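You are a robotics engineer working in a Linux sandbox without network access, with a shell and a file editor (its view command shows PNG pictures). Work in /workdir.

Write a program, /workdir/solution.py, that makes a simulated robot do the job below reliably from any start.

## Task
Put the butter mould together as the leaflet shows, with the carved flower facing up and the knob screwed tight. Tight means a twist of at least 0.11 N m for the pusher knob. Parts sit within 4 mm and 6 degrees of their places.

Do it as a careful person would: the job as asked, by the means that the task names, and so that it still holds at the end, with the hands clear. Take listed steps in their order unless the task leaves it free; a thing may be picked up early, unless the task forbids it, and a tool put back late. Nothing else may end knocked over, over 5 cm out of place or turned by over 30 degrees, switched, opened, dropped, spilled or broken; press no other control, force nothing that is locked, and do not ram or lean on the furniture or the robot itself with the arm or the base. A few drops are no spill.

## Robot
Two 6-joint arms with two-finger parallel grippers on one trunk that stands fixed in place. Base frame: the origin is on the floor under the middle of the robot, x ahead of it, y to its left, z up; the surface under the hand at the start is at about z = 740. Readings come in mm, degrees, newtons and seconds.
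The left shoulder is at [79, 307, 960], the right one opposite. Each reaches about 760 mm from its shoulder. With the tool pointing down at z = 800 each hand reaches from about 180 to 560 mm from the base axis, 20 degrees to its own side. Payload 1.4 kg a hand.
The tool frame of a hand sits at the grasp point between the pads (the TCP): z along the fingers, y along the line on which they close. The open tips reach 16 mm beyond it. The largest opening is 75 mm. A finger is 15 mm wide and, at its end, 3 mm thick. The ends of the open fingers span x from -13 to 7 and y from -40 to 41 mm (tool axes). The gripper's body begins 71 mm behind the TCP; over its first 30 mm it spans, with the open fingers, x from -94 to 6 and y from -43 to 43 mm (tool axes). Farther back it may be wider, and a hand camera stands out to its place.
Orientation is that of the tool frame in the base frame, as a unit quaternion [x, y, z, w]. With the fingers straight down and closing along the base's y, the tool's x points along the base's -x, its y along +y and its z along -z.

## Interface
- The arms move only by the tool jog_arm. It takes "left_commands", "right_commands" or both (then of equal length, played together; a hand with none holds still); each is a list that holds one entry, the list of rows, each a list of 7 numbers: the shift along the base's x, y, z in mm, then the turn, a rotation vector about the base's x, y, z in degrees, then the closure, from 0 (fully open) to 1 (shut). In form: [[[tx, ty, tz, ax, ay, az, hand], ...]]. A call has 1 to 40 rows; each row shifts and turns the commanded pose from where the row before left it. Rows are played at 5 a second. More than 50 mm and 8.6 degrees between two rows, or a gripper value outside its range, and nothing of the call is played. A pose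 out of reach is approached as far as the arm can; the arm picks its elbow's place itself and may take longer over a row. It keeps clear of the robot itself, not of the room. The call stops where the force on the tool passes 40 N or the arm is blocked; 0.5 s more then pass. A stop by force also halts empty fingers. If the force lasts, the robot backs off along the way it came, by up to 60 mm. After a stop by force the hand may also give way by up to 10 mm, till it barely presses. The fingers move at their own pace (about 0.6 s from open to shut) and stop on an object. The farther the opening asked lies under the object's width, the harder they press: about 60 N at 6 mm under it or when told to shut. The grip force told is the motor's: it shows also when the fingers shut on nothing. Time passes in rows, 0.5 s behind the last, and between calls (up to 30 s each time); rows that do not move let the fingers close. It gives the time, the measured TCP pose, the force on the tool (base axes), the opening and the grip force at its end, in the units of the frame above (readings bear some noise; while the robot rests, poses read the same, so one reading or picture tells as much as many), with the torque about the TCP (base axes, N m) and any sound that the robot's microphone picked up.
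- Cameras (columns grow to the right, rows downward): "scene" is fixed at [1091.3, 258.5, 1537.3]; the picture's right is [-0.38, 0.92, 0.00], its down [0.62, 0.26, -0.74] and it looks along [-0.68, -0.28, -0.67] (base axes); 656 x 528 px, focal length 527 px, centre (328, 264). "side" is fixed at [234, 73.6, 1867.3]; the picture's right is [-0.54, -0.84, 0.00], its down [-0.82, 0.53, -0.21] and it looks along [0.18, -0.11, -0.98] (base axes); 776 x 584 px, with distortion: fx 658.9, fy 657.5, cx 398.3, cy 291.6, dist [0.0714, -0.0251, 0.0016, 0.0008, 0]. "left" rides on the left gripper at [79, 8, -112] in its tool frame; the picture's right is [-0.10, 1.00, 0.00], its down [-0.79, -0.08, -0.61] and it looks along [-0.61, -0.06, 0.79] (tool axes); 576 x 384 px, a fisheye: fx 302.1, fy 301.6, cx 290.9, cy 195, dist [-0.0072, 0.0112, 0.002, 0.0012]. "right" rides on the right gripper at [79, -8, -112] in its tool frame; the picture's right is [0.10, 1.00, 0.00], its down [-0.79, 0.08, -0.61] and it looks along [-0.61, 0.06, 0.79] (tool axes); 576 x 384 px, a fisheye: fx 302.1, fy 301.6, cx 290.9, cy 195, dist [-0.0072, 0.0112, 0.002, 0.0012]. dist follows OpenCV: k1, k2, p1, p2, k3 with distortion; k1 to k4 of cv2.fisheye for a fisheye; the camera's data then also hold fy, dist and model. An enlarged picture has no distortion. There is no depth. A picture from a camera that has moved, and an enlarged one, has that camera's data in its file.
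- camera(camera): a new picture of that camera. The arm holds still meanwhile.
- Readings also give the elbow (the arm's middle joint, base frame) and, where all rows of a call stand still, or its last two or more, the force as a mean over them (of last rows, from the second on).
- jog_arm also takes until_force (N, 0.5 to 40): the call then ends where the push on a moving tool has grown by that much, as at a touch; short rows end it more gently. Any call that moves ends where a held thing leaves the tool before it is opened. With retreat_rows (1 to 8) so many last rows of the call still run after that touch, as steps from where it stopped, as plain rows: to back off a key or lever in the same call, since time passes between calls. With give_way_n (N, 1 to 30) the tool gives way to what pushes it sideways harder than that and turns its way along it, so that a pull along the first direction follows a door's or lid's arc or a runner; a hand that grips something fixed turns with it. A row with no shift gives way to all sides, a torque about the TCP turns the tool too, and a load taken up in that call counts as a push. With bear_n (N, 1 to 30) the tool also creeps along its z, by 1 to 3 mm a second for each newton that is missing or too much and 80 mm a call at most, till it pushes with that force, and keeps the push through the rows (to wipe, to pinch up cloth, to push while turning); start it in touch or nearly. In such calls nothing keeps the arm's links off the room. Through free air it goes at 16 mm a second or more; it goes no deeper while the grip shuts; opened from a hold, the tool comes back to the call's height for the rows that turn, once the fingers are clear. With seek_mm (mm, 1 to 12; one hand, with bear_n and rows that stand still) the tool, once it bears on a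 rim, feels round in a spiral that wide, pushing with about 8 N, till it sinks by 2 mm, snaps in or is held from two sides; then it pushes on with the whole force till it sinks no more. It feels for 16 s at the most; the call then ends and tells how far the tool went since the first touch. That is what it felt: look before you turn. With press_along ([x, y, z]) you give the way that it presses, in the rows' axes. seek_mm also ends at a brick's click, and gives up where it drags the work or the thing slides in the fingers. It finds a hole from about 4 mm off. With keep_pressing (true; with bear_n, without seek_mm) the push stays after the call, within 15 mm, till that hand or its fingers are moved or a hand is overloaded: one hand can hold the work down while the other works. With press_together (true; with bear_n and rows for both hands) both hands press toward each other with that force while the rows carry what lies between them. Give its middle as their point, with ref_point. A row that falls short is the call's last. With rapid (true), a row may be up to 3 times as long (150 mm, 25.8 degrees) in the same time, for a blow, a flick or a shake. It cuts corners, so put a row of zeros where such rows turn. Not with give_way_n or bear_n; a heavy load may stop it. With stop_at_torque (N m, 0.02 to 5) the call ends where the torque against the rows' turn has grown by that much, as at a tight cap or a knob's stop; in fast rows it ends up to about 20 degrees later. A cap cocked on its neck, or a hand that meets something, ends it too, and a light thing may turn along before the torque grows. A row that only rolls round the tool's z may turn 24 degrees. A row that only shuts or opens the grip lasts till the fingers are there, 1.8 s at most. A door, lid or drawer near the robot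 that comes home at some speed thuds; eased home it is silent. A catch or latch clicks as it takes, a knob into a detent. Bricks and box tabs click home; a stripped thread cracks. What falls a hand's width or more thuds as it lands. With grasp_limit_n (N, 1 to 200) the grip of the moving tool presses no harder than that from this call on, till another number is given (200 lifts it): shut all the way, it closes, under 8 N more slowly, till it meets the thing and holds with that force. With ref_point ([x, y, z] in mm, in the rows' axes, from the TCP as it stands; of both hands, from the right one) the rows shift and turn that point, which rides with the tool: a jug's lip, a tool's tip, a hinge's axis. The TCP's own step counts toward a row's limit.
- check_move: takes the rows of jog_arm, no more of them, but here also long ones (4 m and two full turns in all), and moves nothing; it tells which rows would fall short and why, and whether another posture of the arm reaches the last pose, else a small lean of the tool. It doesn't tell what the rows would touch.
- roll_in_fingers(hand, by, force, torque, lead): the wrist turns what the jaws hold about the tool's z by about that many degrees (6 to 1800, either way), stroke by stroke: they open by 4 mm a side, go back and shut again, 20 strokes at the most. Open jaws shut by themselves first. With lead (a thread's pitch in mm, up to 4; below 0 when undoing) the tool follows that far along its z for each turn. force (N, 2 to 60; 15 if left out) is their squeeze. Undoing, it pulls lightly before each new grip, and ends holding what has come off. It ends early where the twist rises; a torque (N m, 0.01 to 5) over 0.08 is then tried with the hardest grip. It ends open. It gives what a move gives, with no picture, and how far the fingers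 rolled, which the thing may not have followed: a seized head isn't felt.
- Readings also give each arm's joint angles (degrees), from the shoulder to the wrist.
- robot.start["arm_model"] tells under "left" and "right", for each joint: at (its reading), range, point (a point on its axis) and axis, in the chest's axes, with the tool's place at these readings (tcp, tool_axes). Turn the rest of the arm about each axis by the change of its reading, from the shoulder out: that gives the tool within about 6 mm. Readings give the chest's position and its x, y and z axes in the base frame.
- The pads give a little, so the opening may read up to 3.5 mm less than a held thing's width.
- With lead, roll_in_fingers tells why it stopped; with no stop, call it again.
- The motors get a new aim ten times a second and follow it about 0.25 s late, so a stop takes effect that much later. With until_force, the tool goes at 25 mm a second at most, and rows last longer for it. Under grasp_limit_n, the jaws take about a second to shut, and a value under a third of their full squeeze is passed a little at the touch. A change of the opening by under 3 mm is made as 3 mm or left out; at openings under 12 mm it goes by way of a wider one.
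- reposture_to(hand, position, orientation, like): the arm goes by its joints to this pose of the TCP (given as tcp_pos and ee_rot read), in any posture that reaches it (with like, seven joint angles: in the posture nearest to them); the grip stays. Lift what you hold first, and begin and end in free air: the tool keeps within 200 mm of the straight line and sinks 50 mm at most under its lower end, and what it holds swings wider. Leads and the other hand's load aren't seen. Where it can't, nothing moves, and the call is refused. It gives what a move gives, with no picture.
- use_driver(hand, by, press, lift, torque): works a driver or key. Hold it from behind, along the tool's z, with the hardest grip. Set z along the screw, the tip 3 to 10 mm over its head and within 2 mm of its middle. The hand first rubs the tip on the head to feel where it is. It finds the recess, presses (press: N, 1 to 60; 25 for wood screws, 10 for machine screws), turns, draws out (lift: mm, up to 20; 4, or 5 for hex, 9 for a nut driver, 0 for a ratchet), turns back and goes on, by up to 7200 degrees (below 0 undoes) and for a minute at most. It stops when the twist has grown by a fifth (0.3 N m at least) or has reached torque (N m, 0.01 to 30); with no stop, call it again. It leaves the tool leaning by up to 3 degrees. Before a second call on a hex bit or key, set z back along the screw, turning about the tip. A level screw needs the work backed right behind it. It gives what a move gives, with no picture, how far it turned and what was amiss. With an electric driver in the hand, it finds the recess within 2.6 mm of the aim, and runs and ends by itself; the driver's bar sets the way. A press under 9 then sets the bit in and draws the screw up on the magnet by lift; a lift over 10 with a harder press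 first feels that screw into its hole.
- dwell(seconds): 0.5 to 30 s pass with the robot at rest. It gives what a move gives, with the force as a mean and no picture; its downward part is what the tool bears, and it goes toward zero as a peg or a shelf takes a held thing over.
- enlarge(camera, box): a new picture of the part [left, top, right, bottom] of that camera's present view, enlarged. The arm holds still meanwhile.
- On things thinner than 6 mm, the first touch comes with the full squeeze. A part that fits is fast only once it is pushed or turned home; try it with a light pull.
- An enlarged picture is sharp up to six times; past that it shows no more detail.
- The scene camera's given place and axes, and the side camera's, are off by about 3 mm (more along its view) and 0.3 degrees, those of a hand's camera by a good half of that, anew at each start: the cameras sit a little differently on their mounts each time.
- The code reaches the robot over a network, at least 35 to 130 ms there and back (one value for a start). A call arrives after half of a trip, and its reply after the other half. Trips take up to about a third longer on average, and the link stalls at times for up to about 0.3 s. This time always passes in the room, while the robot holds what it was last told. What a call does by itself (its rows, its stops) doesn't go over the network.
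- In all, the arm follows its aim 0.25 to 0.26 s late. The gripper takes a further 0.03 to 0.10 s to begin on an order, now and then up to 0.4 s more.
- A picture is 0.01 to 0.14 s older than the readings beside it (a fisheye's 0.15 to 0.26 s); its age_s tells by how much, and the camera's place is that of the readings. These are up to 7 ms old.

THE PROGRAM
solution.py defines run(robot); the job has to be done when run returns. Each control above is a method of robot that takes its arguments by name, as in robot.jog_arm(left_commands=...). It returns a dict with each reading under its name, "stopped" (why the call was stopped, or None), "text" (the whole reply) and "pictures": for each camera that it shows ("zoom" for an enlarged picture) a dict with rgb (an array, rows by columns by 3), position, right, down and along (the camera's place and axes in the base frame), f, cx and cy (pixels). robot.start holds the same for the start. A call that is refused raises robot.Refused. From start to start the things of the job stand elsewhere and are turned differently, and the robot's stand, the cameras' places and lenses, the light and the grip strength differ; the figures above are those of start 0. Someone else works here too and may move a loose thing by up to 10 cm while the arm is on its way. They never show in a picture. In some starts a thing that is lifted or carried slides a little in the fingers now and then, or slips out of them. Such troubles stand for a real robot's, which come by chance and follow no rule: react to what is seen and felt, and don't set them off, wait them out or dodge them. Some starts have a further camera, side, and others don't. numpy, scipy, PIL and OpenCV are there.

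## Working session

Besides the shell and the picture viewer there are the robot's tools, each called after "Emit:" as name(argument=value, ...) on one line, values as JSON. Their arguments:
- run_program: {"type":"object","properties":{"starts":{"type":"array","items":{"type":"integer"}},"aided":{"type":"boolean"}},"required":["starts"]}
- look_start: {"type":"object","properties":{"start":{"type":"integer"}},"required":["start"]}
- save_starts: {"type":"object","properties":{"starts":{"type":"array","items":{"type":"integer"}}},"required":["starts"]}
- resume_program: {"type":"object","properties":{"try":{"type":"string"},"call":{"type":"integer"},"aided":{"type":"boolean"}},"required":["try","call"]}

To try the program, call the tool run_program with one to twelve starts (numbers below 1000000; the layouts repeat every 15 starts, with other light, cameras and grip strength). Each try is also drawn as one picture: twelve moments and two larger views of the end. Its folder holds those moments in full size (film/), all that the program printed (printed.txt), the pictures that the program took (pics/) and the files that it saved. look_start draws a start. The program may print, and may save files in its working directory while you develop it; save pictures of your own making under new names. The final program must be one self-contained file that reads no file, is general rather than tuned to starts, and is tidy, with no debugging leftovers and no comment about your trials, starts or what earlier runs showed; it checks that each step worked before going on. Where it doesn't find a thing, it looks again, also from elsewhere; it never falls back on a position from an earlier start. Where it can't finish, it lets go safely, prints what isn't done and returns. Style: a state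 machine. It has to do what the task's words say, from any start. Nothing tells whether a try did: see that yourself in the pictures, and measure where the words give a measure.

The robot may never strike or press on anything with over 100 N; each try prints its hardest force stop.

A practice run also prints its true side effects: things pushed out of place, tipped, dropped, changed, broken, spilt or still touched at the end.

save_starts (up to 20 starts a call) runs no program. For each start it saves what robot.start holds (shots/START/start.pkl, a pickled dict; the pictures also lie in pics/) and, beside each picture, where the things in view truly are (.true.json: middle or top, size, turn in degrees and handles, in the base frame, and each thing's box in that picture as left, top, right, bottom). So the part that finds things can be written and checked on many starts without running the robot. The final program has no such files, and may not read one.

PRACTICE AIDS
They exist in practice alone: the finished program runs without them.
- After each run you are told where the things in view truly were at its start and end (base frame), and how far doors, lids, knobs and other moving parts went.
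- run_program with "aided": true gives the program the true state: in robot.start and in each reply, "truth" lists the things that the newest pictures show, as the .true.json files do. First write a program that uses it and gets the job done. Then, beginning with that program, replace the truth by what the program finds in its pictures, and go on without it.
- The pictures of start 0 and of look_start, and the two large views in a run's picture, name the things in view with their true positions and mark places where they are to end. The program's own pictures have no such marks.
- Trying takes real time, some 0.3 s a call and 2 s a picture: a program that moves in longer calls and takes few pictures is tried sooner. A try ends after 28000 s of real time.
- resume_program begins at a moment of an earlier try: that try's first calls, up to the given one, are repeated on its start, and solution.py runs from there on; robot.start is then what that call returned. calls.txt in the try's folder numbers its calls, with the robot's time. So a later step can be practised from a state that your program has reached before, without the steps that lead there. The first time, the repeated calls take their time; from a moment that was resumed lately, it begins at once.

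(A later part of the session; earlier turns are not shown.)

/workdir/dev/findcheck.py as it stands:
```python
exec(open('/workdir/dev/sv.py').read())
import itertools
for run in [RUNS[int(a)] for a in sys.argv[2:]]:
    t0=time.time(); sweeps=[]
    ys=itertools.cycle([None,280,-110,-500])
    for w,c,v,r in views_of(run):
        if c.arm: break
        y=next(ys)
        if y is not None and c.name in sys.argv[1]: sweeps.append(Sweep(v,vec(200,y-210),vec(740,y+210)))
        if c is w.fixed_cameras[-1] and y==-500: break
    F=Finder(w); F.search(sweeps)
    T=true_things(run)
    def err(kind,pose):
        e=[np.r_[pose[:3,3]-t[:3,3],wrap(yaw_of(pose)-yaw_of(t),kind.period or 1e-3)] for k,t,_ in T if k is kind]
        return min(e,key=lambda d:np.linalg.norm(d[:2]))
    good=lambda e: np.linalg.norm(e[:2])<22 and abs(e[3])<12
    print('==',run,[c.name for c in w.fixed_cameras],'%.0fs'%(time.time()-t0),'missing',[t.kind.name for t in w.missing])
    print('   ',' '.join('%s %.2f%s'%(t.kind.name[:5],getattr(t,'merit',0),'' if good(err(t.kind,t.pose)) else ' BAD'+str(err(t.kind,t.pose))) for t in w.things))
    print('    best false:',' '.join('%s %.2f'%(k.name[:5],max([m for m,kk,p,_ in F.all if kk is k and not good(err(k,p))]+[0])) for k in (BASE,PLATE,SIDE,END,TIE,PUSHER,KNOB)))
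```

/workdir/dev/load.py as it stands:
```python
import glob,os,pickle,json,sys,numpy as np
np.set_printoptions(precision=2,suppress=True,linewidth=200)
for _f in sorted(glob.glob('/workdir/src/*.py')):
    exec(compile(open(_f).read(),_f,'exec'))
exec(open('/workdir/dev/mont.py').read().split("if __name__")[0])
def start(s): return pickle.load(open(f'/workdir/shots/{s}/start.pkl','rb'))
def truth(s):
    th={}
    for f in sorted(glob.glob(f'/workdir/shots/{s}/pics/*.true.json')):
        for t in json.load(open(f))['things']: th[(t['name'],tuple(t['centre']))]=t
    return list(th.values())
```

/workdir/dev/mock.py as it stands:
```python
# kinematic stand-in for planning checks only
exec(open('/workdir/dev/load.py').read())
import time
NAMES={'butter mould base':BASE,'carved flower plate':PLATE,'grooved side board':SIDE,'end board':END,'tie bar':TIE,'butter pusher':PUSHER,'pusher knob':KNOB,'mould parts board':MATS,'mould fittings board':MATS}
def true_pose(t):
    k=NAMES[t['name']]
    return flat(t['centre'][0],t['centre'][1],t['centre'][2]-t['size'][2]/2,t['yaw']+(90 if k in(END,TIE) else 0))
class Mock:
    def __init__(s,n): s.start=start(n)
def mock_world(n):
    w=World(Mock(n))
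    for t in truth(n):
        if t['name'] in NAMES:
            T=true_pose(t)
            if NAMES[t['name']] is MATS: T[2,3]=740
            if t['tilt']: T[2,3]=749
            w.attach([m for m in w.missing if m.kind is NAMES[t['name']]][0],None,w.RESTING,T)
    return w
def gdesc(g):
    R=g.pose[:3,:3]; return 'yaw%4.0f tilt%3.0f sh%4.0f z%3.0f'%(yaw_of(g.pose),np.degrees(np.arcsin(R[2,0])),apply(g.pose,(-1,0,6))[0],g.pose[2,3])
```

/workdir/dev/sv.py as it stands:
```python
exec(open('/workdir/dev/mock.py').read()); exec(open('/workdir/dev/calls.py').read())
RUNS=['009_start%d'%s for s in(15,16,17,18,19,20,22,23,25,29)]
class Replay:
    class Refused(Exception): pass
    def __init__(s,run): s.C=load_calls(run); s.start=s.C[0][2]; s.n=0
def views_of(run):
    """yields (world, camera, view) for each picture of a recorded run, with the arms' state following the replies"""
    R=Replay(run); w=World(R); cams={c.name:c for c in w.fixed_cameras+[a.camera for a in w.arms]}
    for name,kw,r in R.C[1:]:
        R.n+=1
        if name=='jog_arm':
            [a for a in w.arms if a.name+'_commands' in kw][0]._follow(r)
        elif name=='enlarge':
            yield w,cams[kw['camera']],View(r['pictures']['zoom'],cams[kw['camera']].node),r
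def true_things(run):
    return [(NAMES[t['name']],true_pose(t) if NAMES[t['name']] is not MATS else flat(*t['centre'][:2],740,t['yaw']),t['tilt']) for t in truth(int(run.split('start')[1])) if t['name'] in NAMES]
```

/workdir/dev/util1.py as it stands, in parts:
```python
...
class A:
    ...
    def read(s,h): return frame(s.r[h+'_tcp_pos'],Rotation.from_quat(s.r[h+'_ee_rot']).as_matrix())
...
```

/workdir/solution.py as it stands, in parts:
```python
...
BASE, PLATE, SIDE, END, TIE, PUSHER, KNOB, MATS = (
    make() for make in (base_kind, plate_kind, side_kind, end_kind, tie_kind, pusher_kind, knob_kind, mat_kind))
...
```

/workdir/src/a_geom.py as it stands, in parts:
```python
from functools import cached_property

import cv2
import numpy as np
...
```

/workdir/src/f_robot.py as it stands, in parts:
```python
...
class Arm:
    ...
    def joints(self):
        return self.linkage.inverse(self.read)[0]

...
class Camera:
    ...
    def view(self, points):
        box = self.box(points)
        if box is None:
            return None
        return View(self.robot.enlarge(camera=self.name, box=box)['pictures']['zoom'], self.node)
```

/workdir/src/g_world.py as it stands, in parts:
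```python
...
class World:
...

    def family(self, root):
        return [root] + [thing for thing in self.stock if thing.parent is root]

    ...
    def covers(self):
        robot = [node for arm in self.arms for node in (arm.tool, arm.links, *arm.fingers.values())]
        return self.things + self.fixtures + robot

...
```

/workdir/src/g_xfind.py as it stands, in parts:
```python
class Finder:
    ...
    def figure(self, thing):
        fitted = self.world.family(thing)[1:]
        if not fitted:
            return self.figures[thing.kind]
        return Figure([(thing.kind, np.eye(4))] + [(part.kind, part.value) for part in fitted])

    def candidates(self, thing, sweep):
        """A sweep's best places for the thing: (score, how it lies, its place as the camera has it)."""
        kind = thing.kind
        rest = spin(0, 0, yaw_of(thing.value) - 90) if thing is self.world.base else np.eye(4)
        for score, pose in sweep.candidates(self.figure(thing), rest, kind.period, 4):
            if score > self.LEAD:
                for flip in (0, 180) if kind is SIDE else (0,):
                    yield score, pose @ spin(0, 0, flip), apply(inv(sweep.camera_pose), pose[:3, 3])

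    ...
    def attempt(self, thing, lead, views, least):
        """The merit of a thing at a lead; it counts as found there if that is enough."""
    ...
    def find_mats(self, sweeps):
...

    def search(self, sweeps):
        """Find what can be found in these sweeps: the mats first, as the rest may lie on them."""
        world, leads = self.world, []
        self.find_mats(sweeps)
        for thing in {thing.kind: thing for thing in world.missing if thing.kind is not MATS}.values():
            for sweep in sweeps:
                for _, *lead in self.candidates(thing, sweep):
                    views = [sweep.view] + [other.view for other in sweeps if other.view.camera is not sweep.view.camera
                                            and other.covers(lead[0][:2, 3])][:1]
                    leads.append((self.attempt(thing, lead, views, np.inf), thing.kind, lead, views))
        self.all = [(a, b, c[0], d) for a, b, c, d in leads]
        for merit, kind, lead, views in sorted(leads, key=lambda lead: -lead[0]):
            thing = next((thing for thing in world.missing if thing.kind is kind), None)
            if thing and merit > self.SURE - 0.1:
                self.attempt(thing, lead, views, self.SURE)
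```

View /tmp/m.png

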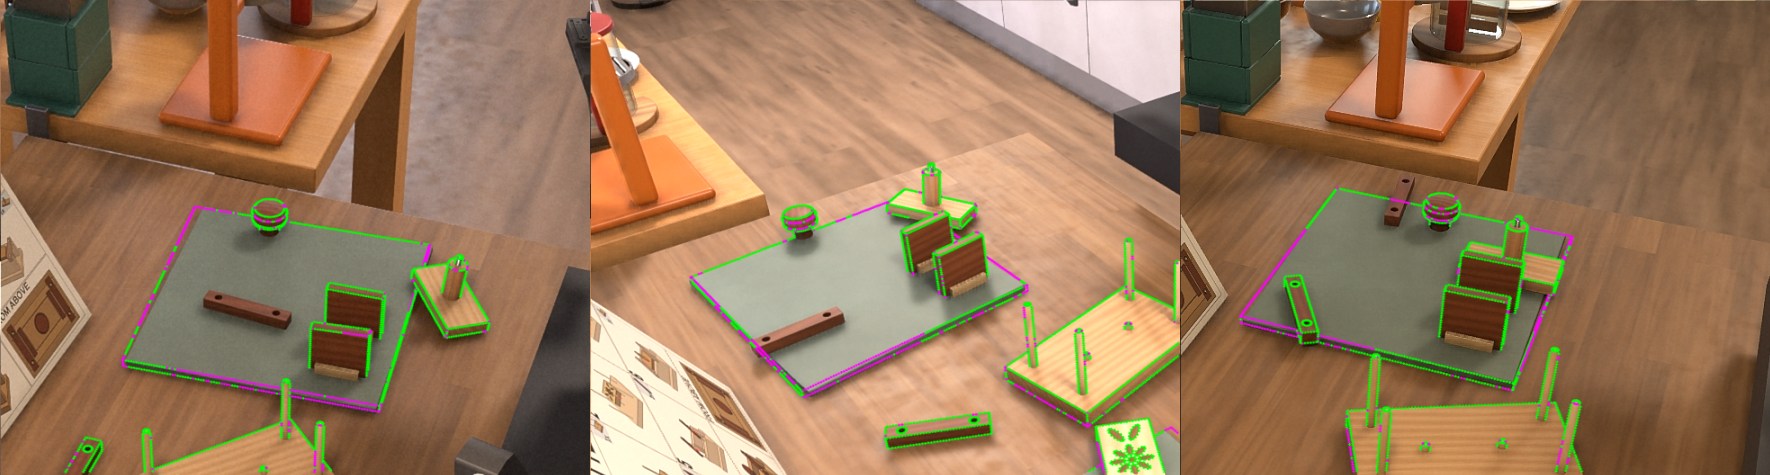

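```bash
cd /workdir && python3 - <<'E'
p='src/g_xfind.py'; s=open(p).read()
s=s.replace("sweep.candidates(self.figure(thing), rest, kind.period, 4):","sweep.candidates(self.figure(thing), rest, kind.period, 14):")
a=s.index("    def search(self")
s=s[:a]+'''    def search(self, sweeps):
        """Find what can be found in these sweeps: the mats first, as the rest may lie on them."""
        world, tried = self.world, []
        self.find_mats(sweeps)
        queues = [(kind, sweep, self.candidates(thing, sweep)) for sweep in sweeps
                  for kind, thing in {thing.kind: thing for thing in world.missing if thing.kind is not MATS}.items()]
        for _ in range(4):
            for kind, sweep, queue in queues:
                for _, *lead in islice(queue, 4) if world.lacking(kind) else ():
                    views = [sweep.view] + [other.view for other in sweeps if other.view.camera is not sweep.view.camera
                                            and other.covers(lead[0][:2, 3])][:1]
                    tried.append((self.attempt(world.lacking(kind), lead, views, np.inf), kind, lead, views))
            self.all = getattr(self, 'all', []) + [(a, b, c[0], d) for a, b, c, d in tried]
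            while tried:
                merit, kind, lead, views = tried.pop(np.argmax([entry[0] for entry in tried]))
                if world.lacking(kind) and merit > self.SURE - 0.1:
                    self.attempt(world.lacking(kind), lead, views, self.SURE)
'''
open(p,'w').write(s)
p='src/g_world.py'; s=open(p).read()
s=s.replace('''    def family(self''','''    def lacking(self, kind):
        return next((thing for thing in self.missing if thing.kind is kind), None)

    def family(self''')
open(p,'w').write(s)
p='src/a_geom.py'; s=open(p).read()
s=s.replace("from functools import cached_property\n","from functools import cached_property\nfrom itertools import islice\n")
open(p,'w').write(s)
p='dev/findcheck.py'; s=open(p).read()
s=s[:s.index("    print('    best false")]
open(p,'w').write(s)
E
(python3 dev/findcheck.py scene 0 1 2 3 4 > /tmp/a.txt 2>&1 &  python3 dev/findcheck.py scene 5 6 7 8 9 > /tmp/b.txt 2>&1; wait); cat /tmp/a.txt /tmp/b.txt;(python3 dev/findcheck.py scene,side 0 1 2 3 4 > /tmp/a.txt 2>&1 &  python3 dev/findcheck.py scene,side 5 6 7 8 9 > /tmp/b.txt 2>&1; wait); cat /tmp/a.txt /tmp/b.txt
```

```text
== 009_start15 ['scene', 'side'] 12s missing []
    base  0.73 mat 0.00 mat 0.00 flowe 0.87 side  0.90 side  0.87 end b 0.65 end b 0.63 tie b 0.73 tie b 0.74 pushe 0.82 knob 0.64
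== 009_start16 ['scene', 'side'] 11s missing []
    base  0.77 mat 0.00 mat 0.00 flowe 0.89 side  0.86 side  0.85 end b 0.73 end b 0.70 tie b 0.71 tie b 0.67 pushe 0.76 knob 0.73
== 009_start17 ['scene', 'side'] 12s missing []
    base  0.75 mat 0.00 mat 0.00 flowe 0.87 side  0.84 side  0.85 end b 0.70 end b 0.72 tie b 0.78 tie b 0.76 pushe 0.71 knob 0.66
== 009_start18 ['scene', 'side'] 10s missing []
    base  0.77 mat 0.00 mat 0.00 flowe 0.89 side  0.82 side  0.88 end b 0.74 end b 0.73 tie b 0.78 tie b 0.77 pushe 0.64 knob 0.71
== 009_start19 ['scene', 'side'] 12s missing ['base board']
    mat 0.00 mat 0.00 flowe 0.93 side  0.88 side  0.87 end b 0.81 end b 0.70 tie b 0.79 tie b 0.70 pushe 0.76 knob 0.67
== 009_start20 ['scene', 'side'] 14s missing ['tie bar']
    base  0.74 mat 0.00 mat 0.00 flowe 0.90 side  0.90 side  0.87 end b 0.75 end b 0.67 tie b 0.67 pushe 0.77 knob 0.59
== 009_start22 ['scene', 'side'] 12s missing []
    base  0.80 mat 0.00 mat 0.00 flowe 0.91 side  0.86 side  0.89 end b 0.74 end b 0.74 tie b 0.82 tie b 0.73 pushe 0.73 knob 0.73
== 009_start23 ['scene', 'side'] 12s missing []
    base  0.77 mat 0.00 mat 0.00 flowe 0.88 side  0.85 side  0.78 end b 0.69 end b 0.61 tie b 0.77 tie b 0.76 pushe 0.76 knob 0.73
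== 009_start25 ['scene', 'side'] 13s missing []
    base  0.82 mat 0.00 BAD[   5.13 -625.19    0.      0.8 ] mat 0.00 flowe 0.88 side  0.90 side  0.88 end b 0.77 end b 0.78 tie b 0.78 tie b 0.69 pushe 0.77 knob 0.73
== 009_start29 ['scene', 'side'] 11s missing []
    base  0.76 mat 0.00 BAD[  13.48 -597.02    0.     -4.  ] mat 0.00 flowe 0.87 side  0.90 side  0.83 end b 0.74 end b 0.75 tie b 0.75 tie b 0.71 pushe 0.63 knob 0.74
== 009_start15 ['scene', 'side'] 25s missing []
    base  0.75 mat 0.00 mat 0.00 flowe 0.88 side  0.89 side  0.86 end b 0.63 end b 0.62 tie b 0.71 tie b 0.70 pushe 0.80 knob 0.67
== 009_start16 ['scene', 'side'] 24s missing []
    base  0.74 mat 0.00 mat 0.00 flowe 0.88 side  0.86 side  0.85 end b 0.70 end b 0.66 tie b 0.71 tie b 0.68 pushe 0.74 knob 0.73
== 009_start17 ['scene', 'side'] 26s missing []
    base  0.72 mat 0.00 mat 0.00 flowe 0.83 side  0.87 side  0.85 end b 0.71 end b 0.69 tie b 0.78 tie b 0.75 pushe 0.73 knob 0.66
== 009_start18 ['scene', 'side'] 25s missing []
    base  0.75 mat 0.00 mat 0.00 flowe 0.90 side  0.84 side  0.88 end b 0.72 end b 0.67 tie b 0.76 tie b 0.76 pushe 0.67 knob 0.74
== 009_start19 ['scene', 'side'] 24s missing []
    base  0.67 mat 0.00 mat 0.00 flowe 0.92 side  0.87 side  0.86 end b 0.74 end b 0.68 tie b 0.77 tie b 0.66 pushe 0.74 knob 0.66
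== 009_start20 ['scene', 'side'] 26s missing []
    base  0.71 mat 0.00 mat 0.00 flowe 0.90 side  0.89 side  0.86 end b 0.76 end b 0.72 tie b 0.74 tie b 0.72 pushe 0.76 knob 0.68
== 009_start22 ['scene', 'side'] 26s missing []
    base  0.73 mat 0.00 mat 0.00 flowe 0.90 side  0.83 side  0.87 end b 0.72 end b 0.73 tie b 0.80 tie b 0.75 pushe 0.72 knob 0.73
== 009_start23 ['scene', 'side'] 25s missing []
    base  0.75 mat 0.00 mat 0.00 flowe 0.87 side  0.84 side  0.83 end b 0.68 end b 0.63 tie b 0.76 tie b 0.75 pushe 0.73 knob 0.73
== 009_start25 ['scene', 'side'] 28s missing []
    base  0.78 mat 0.00 mat 0.00 BAD[   2.36 -627.13    0.      0.8 ] flowe 0.88 side  0.89 side  0.87 end b 0.74 end b 0.75 tie b 0.77 tie b 0.75 pushe 0.78 knob 0.72
== 009_start29 ['scene', 'side'] 24s missing []
    base  0.73 mat 0.00 BAD[  16.89 -595.31    0.     -4.  ] mat 0.00 flowe 0.87 side  0.86 side  0.82 end b 0.72 end b 0.72 tie b 0.75 tie b 0.74 pushe 0.76 knob 0.72
```

```bash
cd /workdir && git -C /workdir status >/dev/null 2>&1 || (git init -q . && printf 'runs\nshots\nstart*\n__pycache__\n' > .gitignore); mv src/g_xfind.py src/h_find.py; mv src/h_plan.py src/i_plan.py
python3 - <<'E'
exec(open('/workdir/dev/mock.py').read())
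w=mock_world(0)
for a in w.arms: print(a.name,a.linkage.range.tolist(),a.joints())
E
grep -h "#" runs/007_start0/log.txt | head -40 | cut -c1-260
```

```text
right [[-148.0, 173.0], [-88.0, 118.0], [2.0, 175.0], [-88.0, 88.0], [2.0, 178.0], [-118.0, 118.0]] [ 0.17  8.84 90.43 80.5  89.66 -0.18]
left [[-148.0, 173.0], [-88.0, 118.0], [2.0, 175.0], [-88.0, 88.0], [2.0, 178.0], [-118.0, 118.0]] [-19.12   6.16 101.72  71.94  90.54 -18.77]
   #1 jog_arm r 11 rows [ -99.5 -172.1   -0.4   -0.4    0.1  -45.8]  t 2.8 p [229.7, -470.7, 999.9] F [2.8, -2.7, 1.4] w 74.9 0.1  
   #2 jog_arm l 10 rows [-69.5  69.9  37.8  -0.8  -0.4  45.1]  t 5.4 p [230.3, 469.5, 1001.1] F [2.2, 1.5, 0.7] w 74.9 0.1  
   #9 jog_arm r 23 rows [ 192.2  590.2 -152.7   -5.2  -23.4   63.7]  t 13.6 p [422.1, 121.7, 847.8] F [-3.9, -6.2, -0.7] w 71.0 0.0  
   #11 jog_arm r 6 rows [ -4.5  -3.1 -58.4   1.5   0.3  -3. ]  t 15.9 p [416.3, 116.5, 791.6] F [-0.3, -0.3, 2.8] w 71.0 0.0  
   #13 jog_arm r 4 rows [  4.3   6.2 -17.8   0.7  -0.5  -0.1]  t 17.6 p [420.3, 121.5, 771.8] F [-2.7, -3.6, 1.2] w 71.0 0.0  
   #15 jog_arm r 4 rows [0. 0. 0. 0. 0. 0.]  t 19.5 p [421.5, 122.5, 772.1] F [-1.9, -2.3, 1.7] w 52.3 59.5  
   #16 jog_arm r 5 rows [-0.7 -0.9 28.1 -0.1  0.1  0. ]  t 21.1 p [419.6, 121.0, 795.0] F [1.1, 1.8, -1.8] w 52.3 59.8  
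   #20 jog_arm r 18 rows [   2.8 -208.2    8.2    0.6    0.4   31.1]  t 26.2 p [453.4, -59.5, 833.6] F [-0.7, -0.3, 15.4] w 52.3 60.1  
   #24 jog_arm r 11 rows [-31.6 -27.6 -43.4 -12.1   8.1  -1.3]  t 30.7 p [470.7, -41.0, 829.9] F [-0.3, -1.3, 5.9] w 52.3 60.2 stopped in row 10 (right hand): the force on the tool passed its limit at 42 N (the readings are from after the stop); the commanded 
   #28 jog_arm r 12 rows [-52.2 -47.3 -43.7 -11.6   8.5  -0.3]  t 35.5 p [459.1, -54.7, 814.8] F [6.0, -1.2, 26.7] w 52.3 60.1  stops so far: 1, the hardest at 42 N
   #32 jog_arm r 15 rows [-43.6 -36.5 -32.3 -14.4  14.2  -0.1]  t 39.1 p [474.2, -41.1, 826.8] F [-1.1, -3.7, 6.6] w 52.3 60.7 stopped in row 6 (right hand): the force on the tool passed its limit at 41 N (the readings are from after the stop); the commanded p
   #36 jog_arm r 16 rows [-52.5 -44.7 -38.5 -16.3  15.6  -0.2]  t 44.9 p [424.1, -86.0, 781.0] F [4.1, 0.9, 9.1] w 52.3 59.8  stops so far: 2, the hardest at 42 N
   #40 jog_arm r 4 rows [-4.8  0.3 -7.5  0.7  0.3  0.9] {'until_force': 25} t 48.3 p [423.9, -85.2, 779.0] F [4.0, -2.2, 19.0] w 52.3 59.6  stops so far: 2, the hardest at 42 N
   #44 jog_arm r 4 rows [0. 0. 0. 0. 0. 0.]  t 51.7 p [409.6, -95.9, 768.1] F [-1.3, -0.6, 3.1] w 60.5 0.0  stops so far: 2, the hardest at 42 N
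   #45 jog_arm r 6 rows [ 2.5  1.3 49.2  0.2 -0.3 -0. ]  t 53.5 p [404.8, -98.6, 812.2] F [-0.5, -0.5, -2.2] w 60.5 0.0  stops so far: 2, the hardest at 42 N
   #49 jog_arm r 18 rows [-177.6 -371.   180.5    0.9   17.2  -93.6]  t 60.9 p [230.0, -469.1, 993.8] F [3.0, -2.4, 0.9] w 60.5 0.1  stops so far: 2, the hardest at 42 N
   #50 jog_arm l 14 rows [ 275.3 -185.2 -114.4   -0.4    0.5  -48.3]  t 64.3 p [506.0, 283.6, 887.7] F [0.3, -0.1, 0.8] w 34.3 0.1  stops so far: 2, the hardest at 42 N
   #52 jog_arm l 6 rows [  0.7   4.5 -60.1   2.2   4.7  -1.6]  t 66.8 p [506.4, 287.3, 828.4] F [-2.2, 0.4, 0.8] w 34.3 0.0  stops so far: 2, the hardest at 42 N
   #54 jog_arm l 5 rows [  1.7  -3.  -34.6   0.    0.7  -0.8]  t 68.9 p [507.7, 285.3, 793.9] F [-3.8, 0.5, 2.0] w 34.3 0.0  stops so far: 2, the hardest at 42 N
   #56 jog_arm l 4 rows [0. 0. 0. 0. 0. 0.]  t 70.8 p [507.7, 285.2, 793.7] F [-0.4, 0.8, 2.4] w 15.2 59.8  stops so far: 2, the hardest at 42 N
   #57 jog_arm l 5 rows [ 1.4 -0.1 30.1 -0.  -0.4 -0. ]  t 72.4 p [508.4, 285.4, 818.4] F [2.6, 0.4, -3.0] w 15.2 60.3  stops so far: 2, the hardest at 42 N
   #61 jog_arm l 21 rows [-229.2 -239.9  -18.7    0.2    0.7  -87.9]  t 78.7 p [278.9, 45.2, 806.4] F [-1.7, 1.7, 8.3] w 15.2 59.9  stops so far: 2, the hardest at 42 N
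   #63 jog_arm l 7 rows [  3.    6.3 -23.9   0.8  -0.6   1.5]  t 80.9 p [276.8, 52.1, 803.6] F [-1.7, -0.2, 10.4] w 15.6 59.2 stopped in row 6 (left hand): the force on the tool passed its limit at 42 N (the readings are from after the stop); the commanded pos
   #64 jog_arm l 4 rows [0. 0. 0. 0. 0. 0.]  t 82.5 p [276.5, 52.4, 799.2] F [-1.1, 2.3, 1.7] w 23.4 0.0  stops so far: 3, the hardest at 42 N
   #65 jog_arm l 6 rows [ 1.3 -1.8 48.6 -0.3 -0.2  0. ]  t 84.2 p [278.4, 50.3, 847.9] F [0.4, 0.0, -2.3] w 23.4 0.1  stops so far: 3, the hardest at 42 N
   #69 jog_arm l 22 rows [-53.7 415.9 151.    1.4   1.9 134.7]  t 90.9 p [225.8, 466.0, 998.0] F [0.1, 0.0, 0.1] w 23.4 0.1  stops so far: 3, the hardest at 42 N
   #70 jog_arm r 23 rows [  41.6  517.9 -119.5   -0.7    1.1  137.3]  t 96.1 p [271.2, 49.0, 876.4] F [-1.5, -3.2, 0.1] w 34.3 0.1  stops so far: 3, the hardest at 42 Nbash: git: command not found
```

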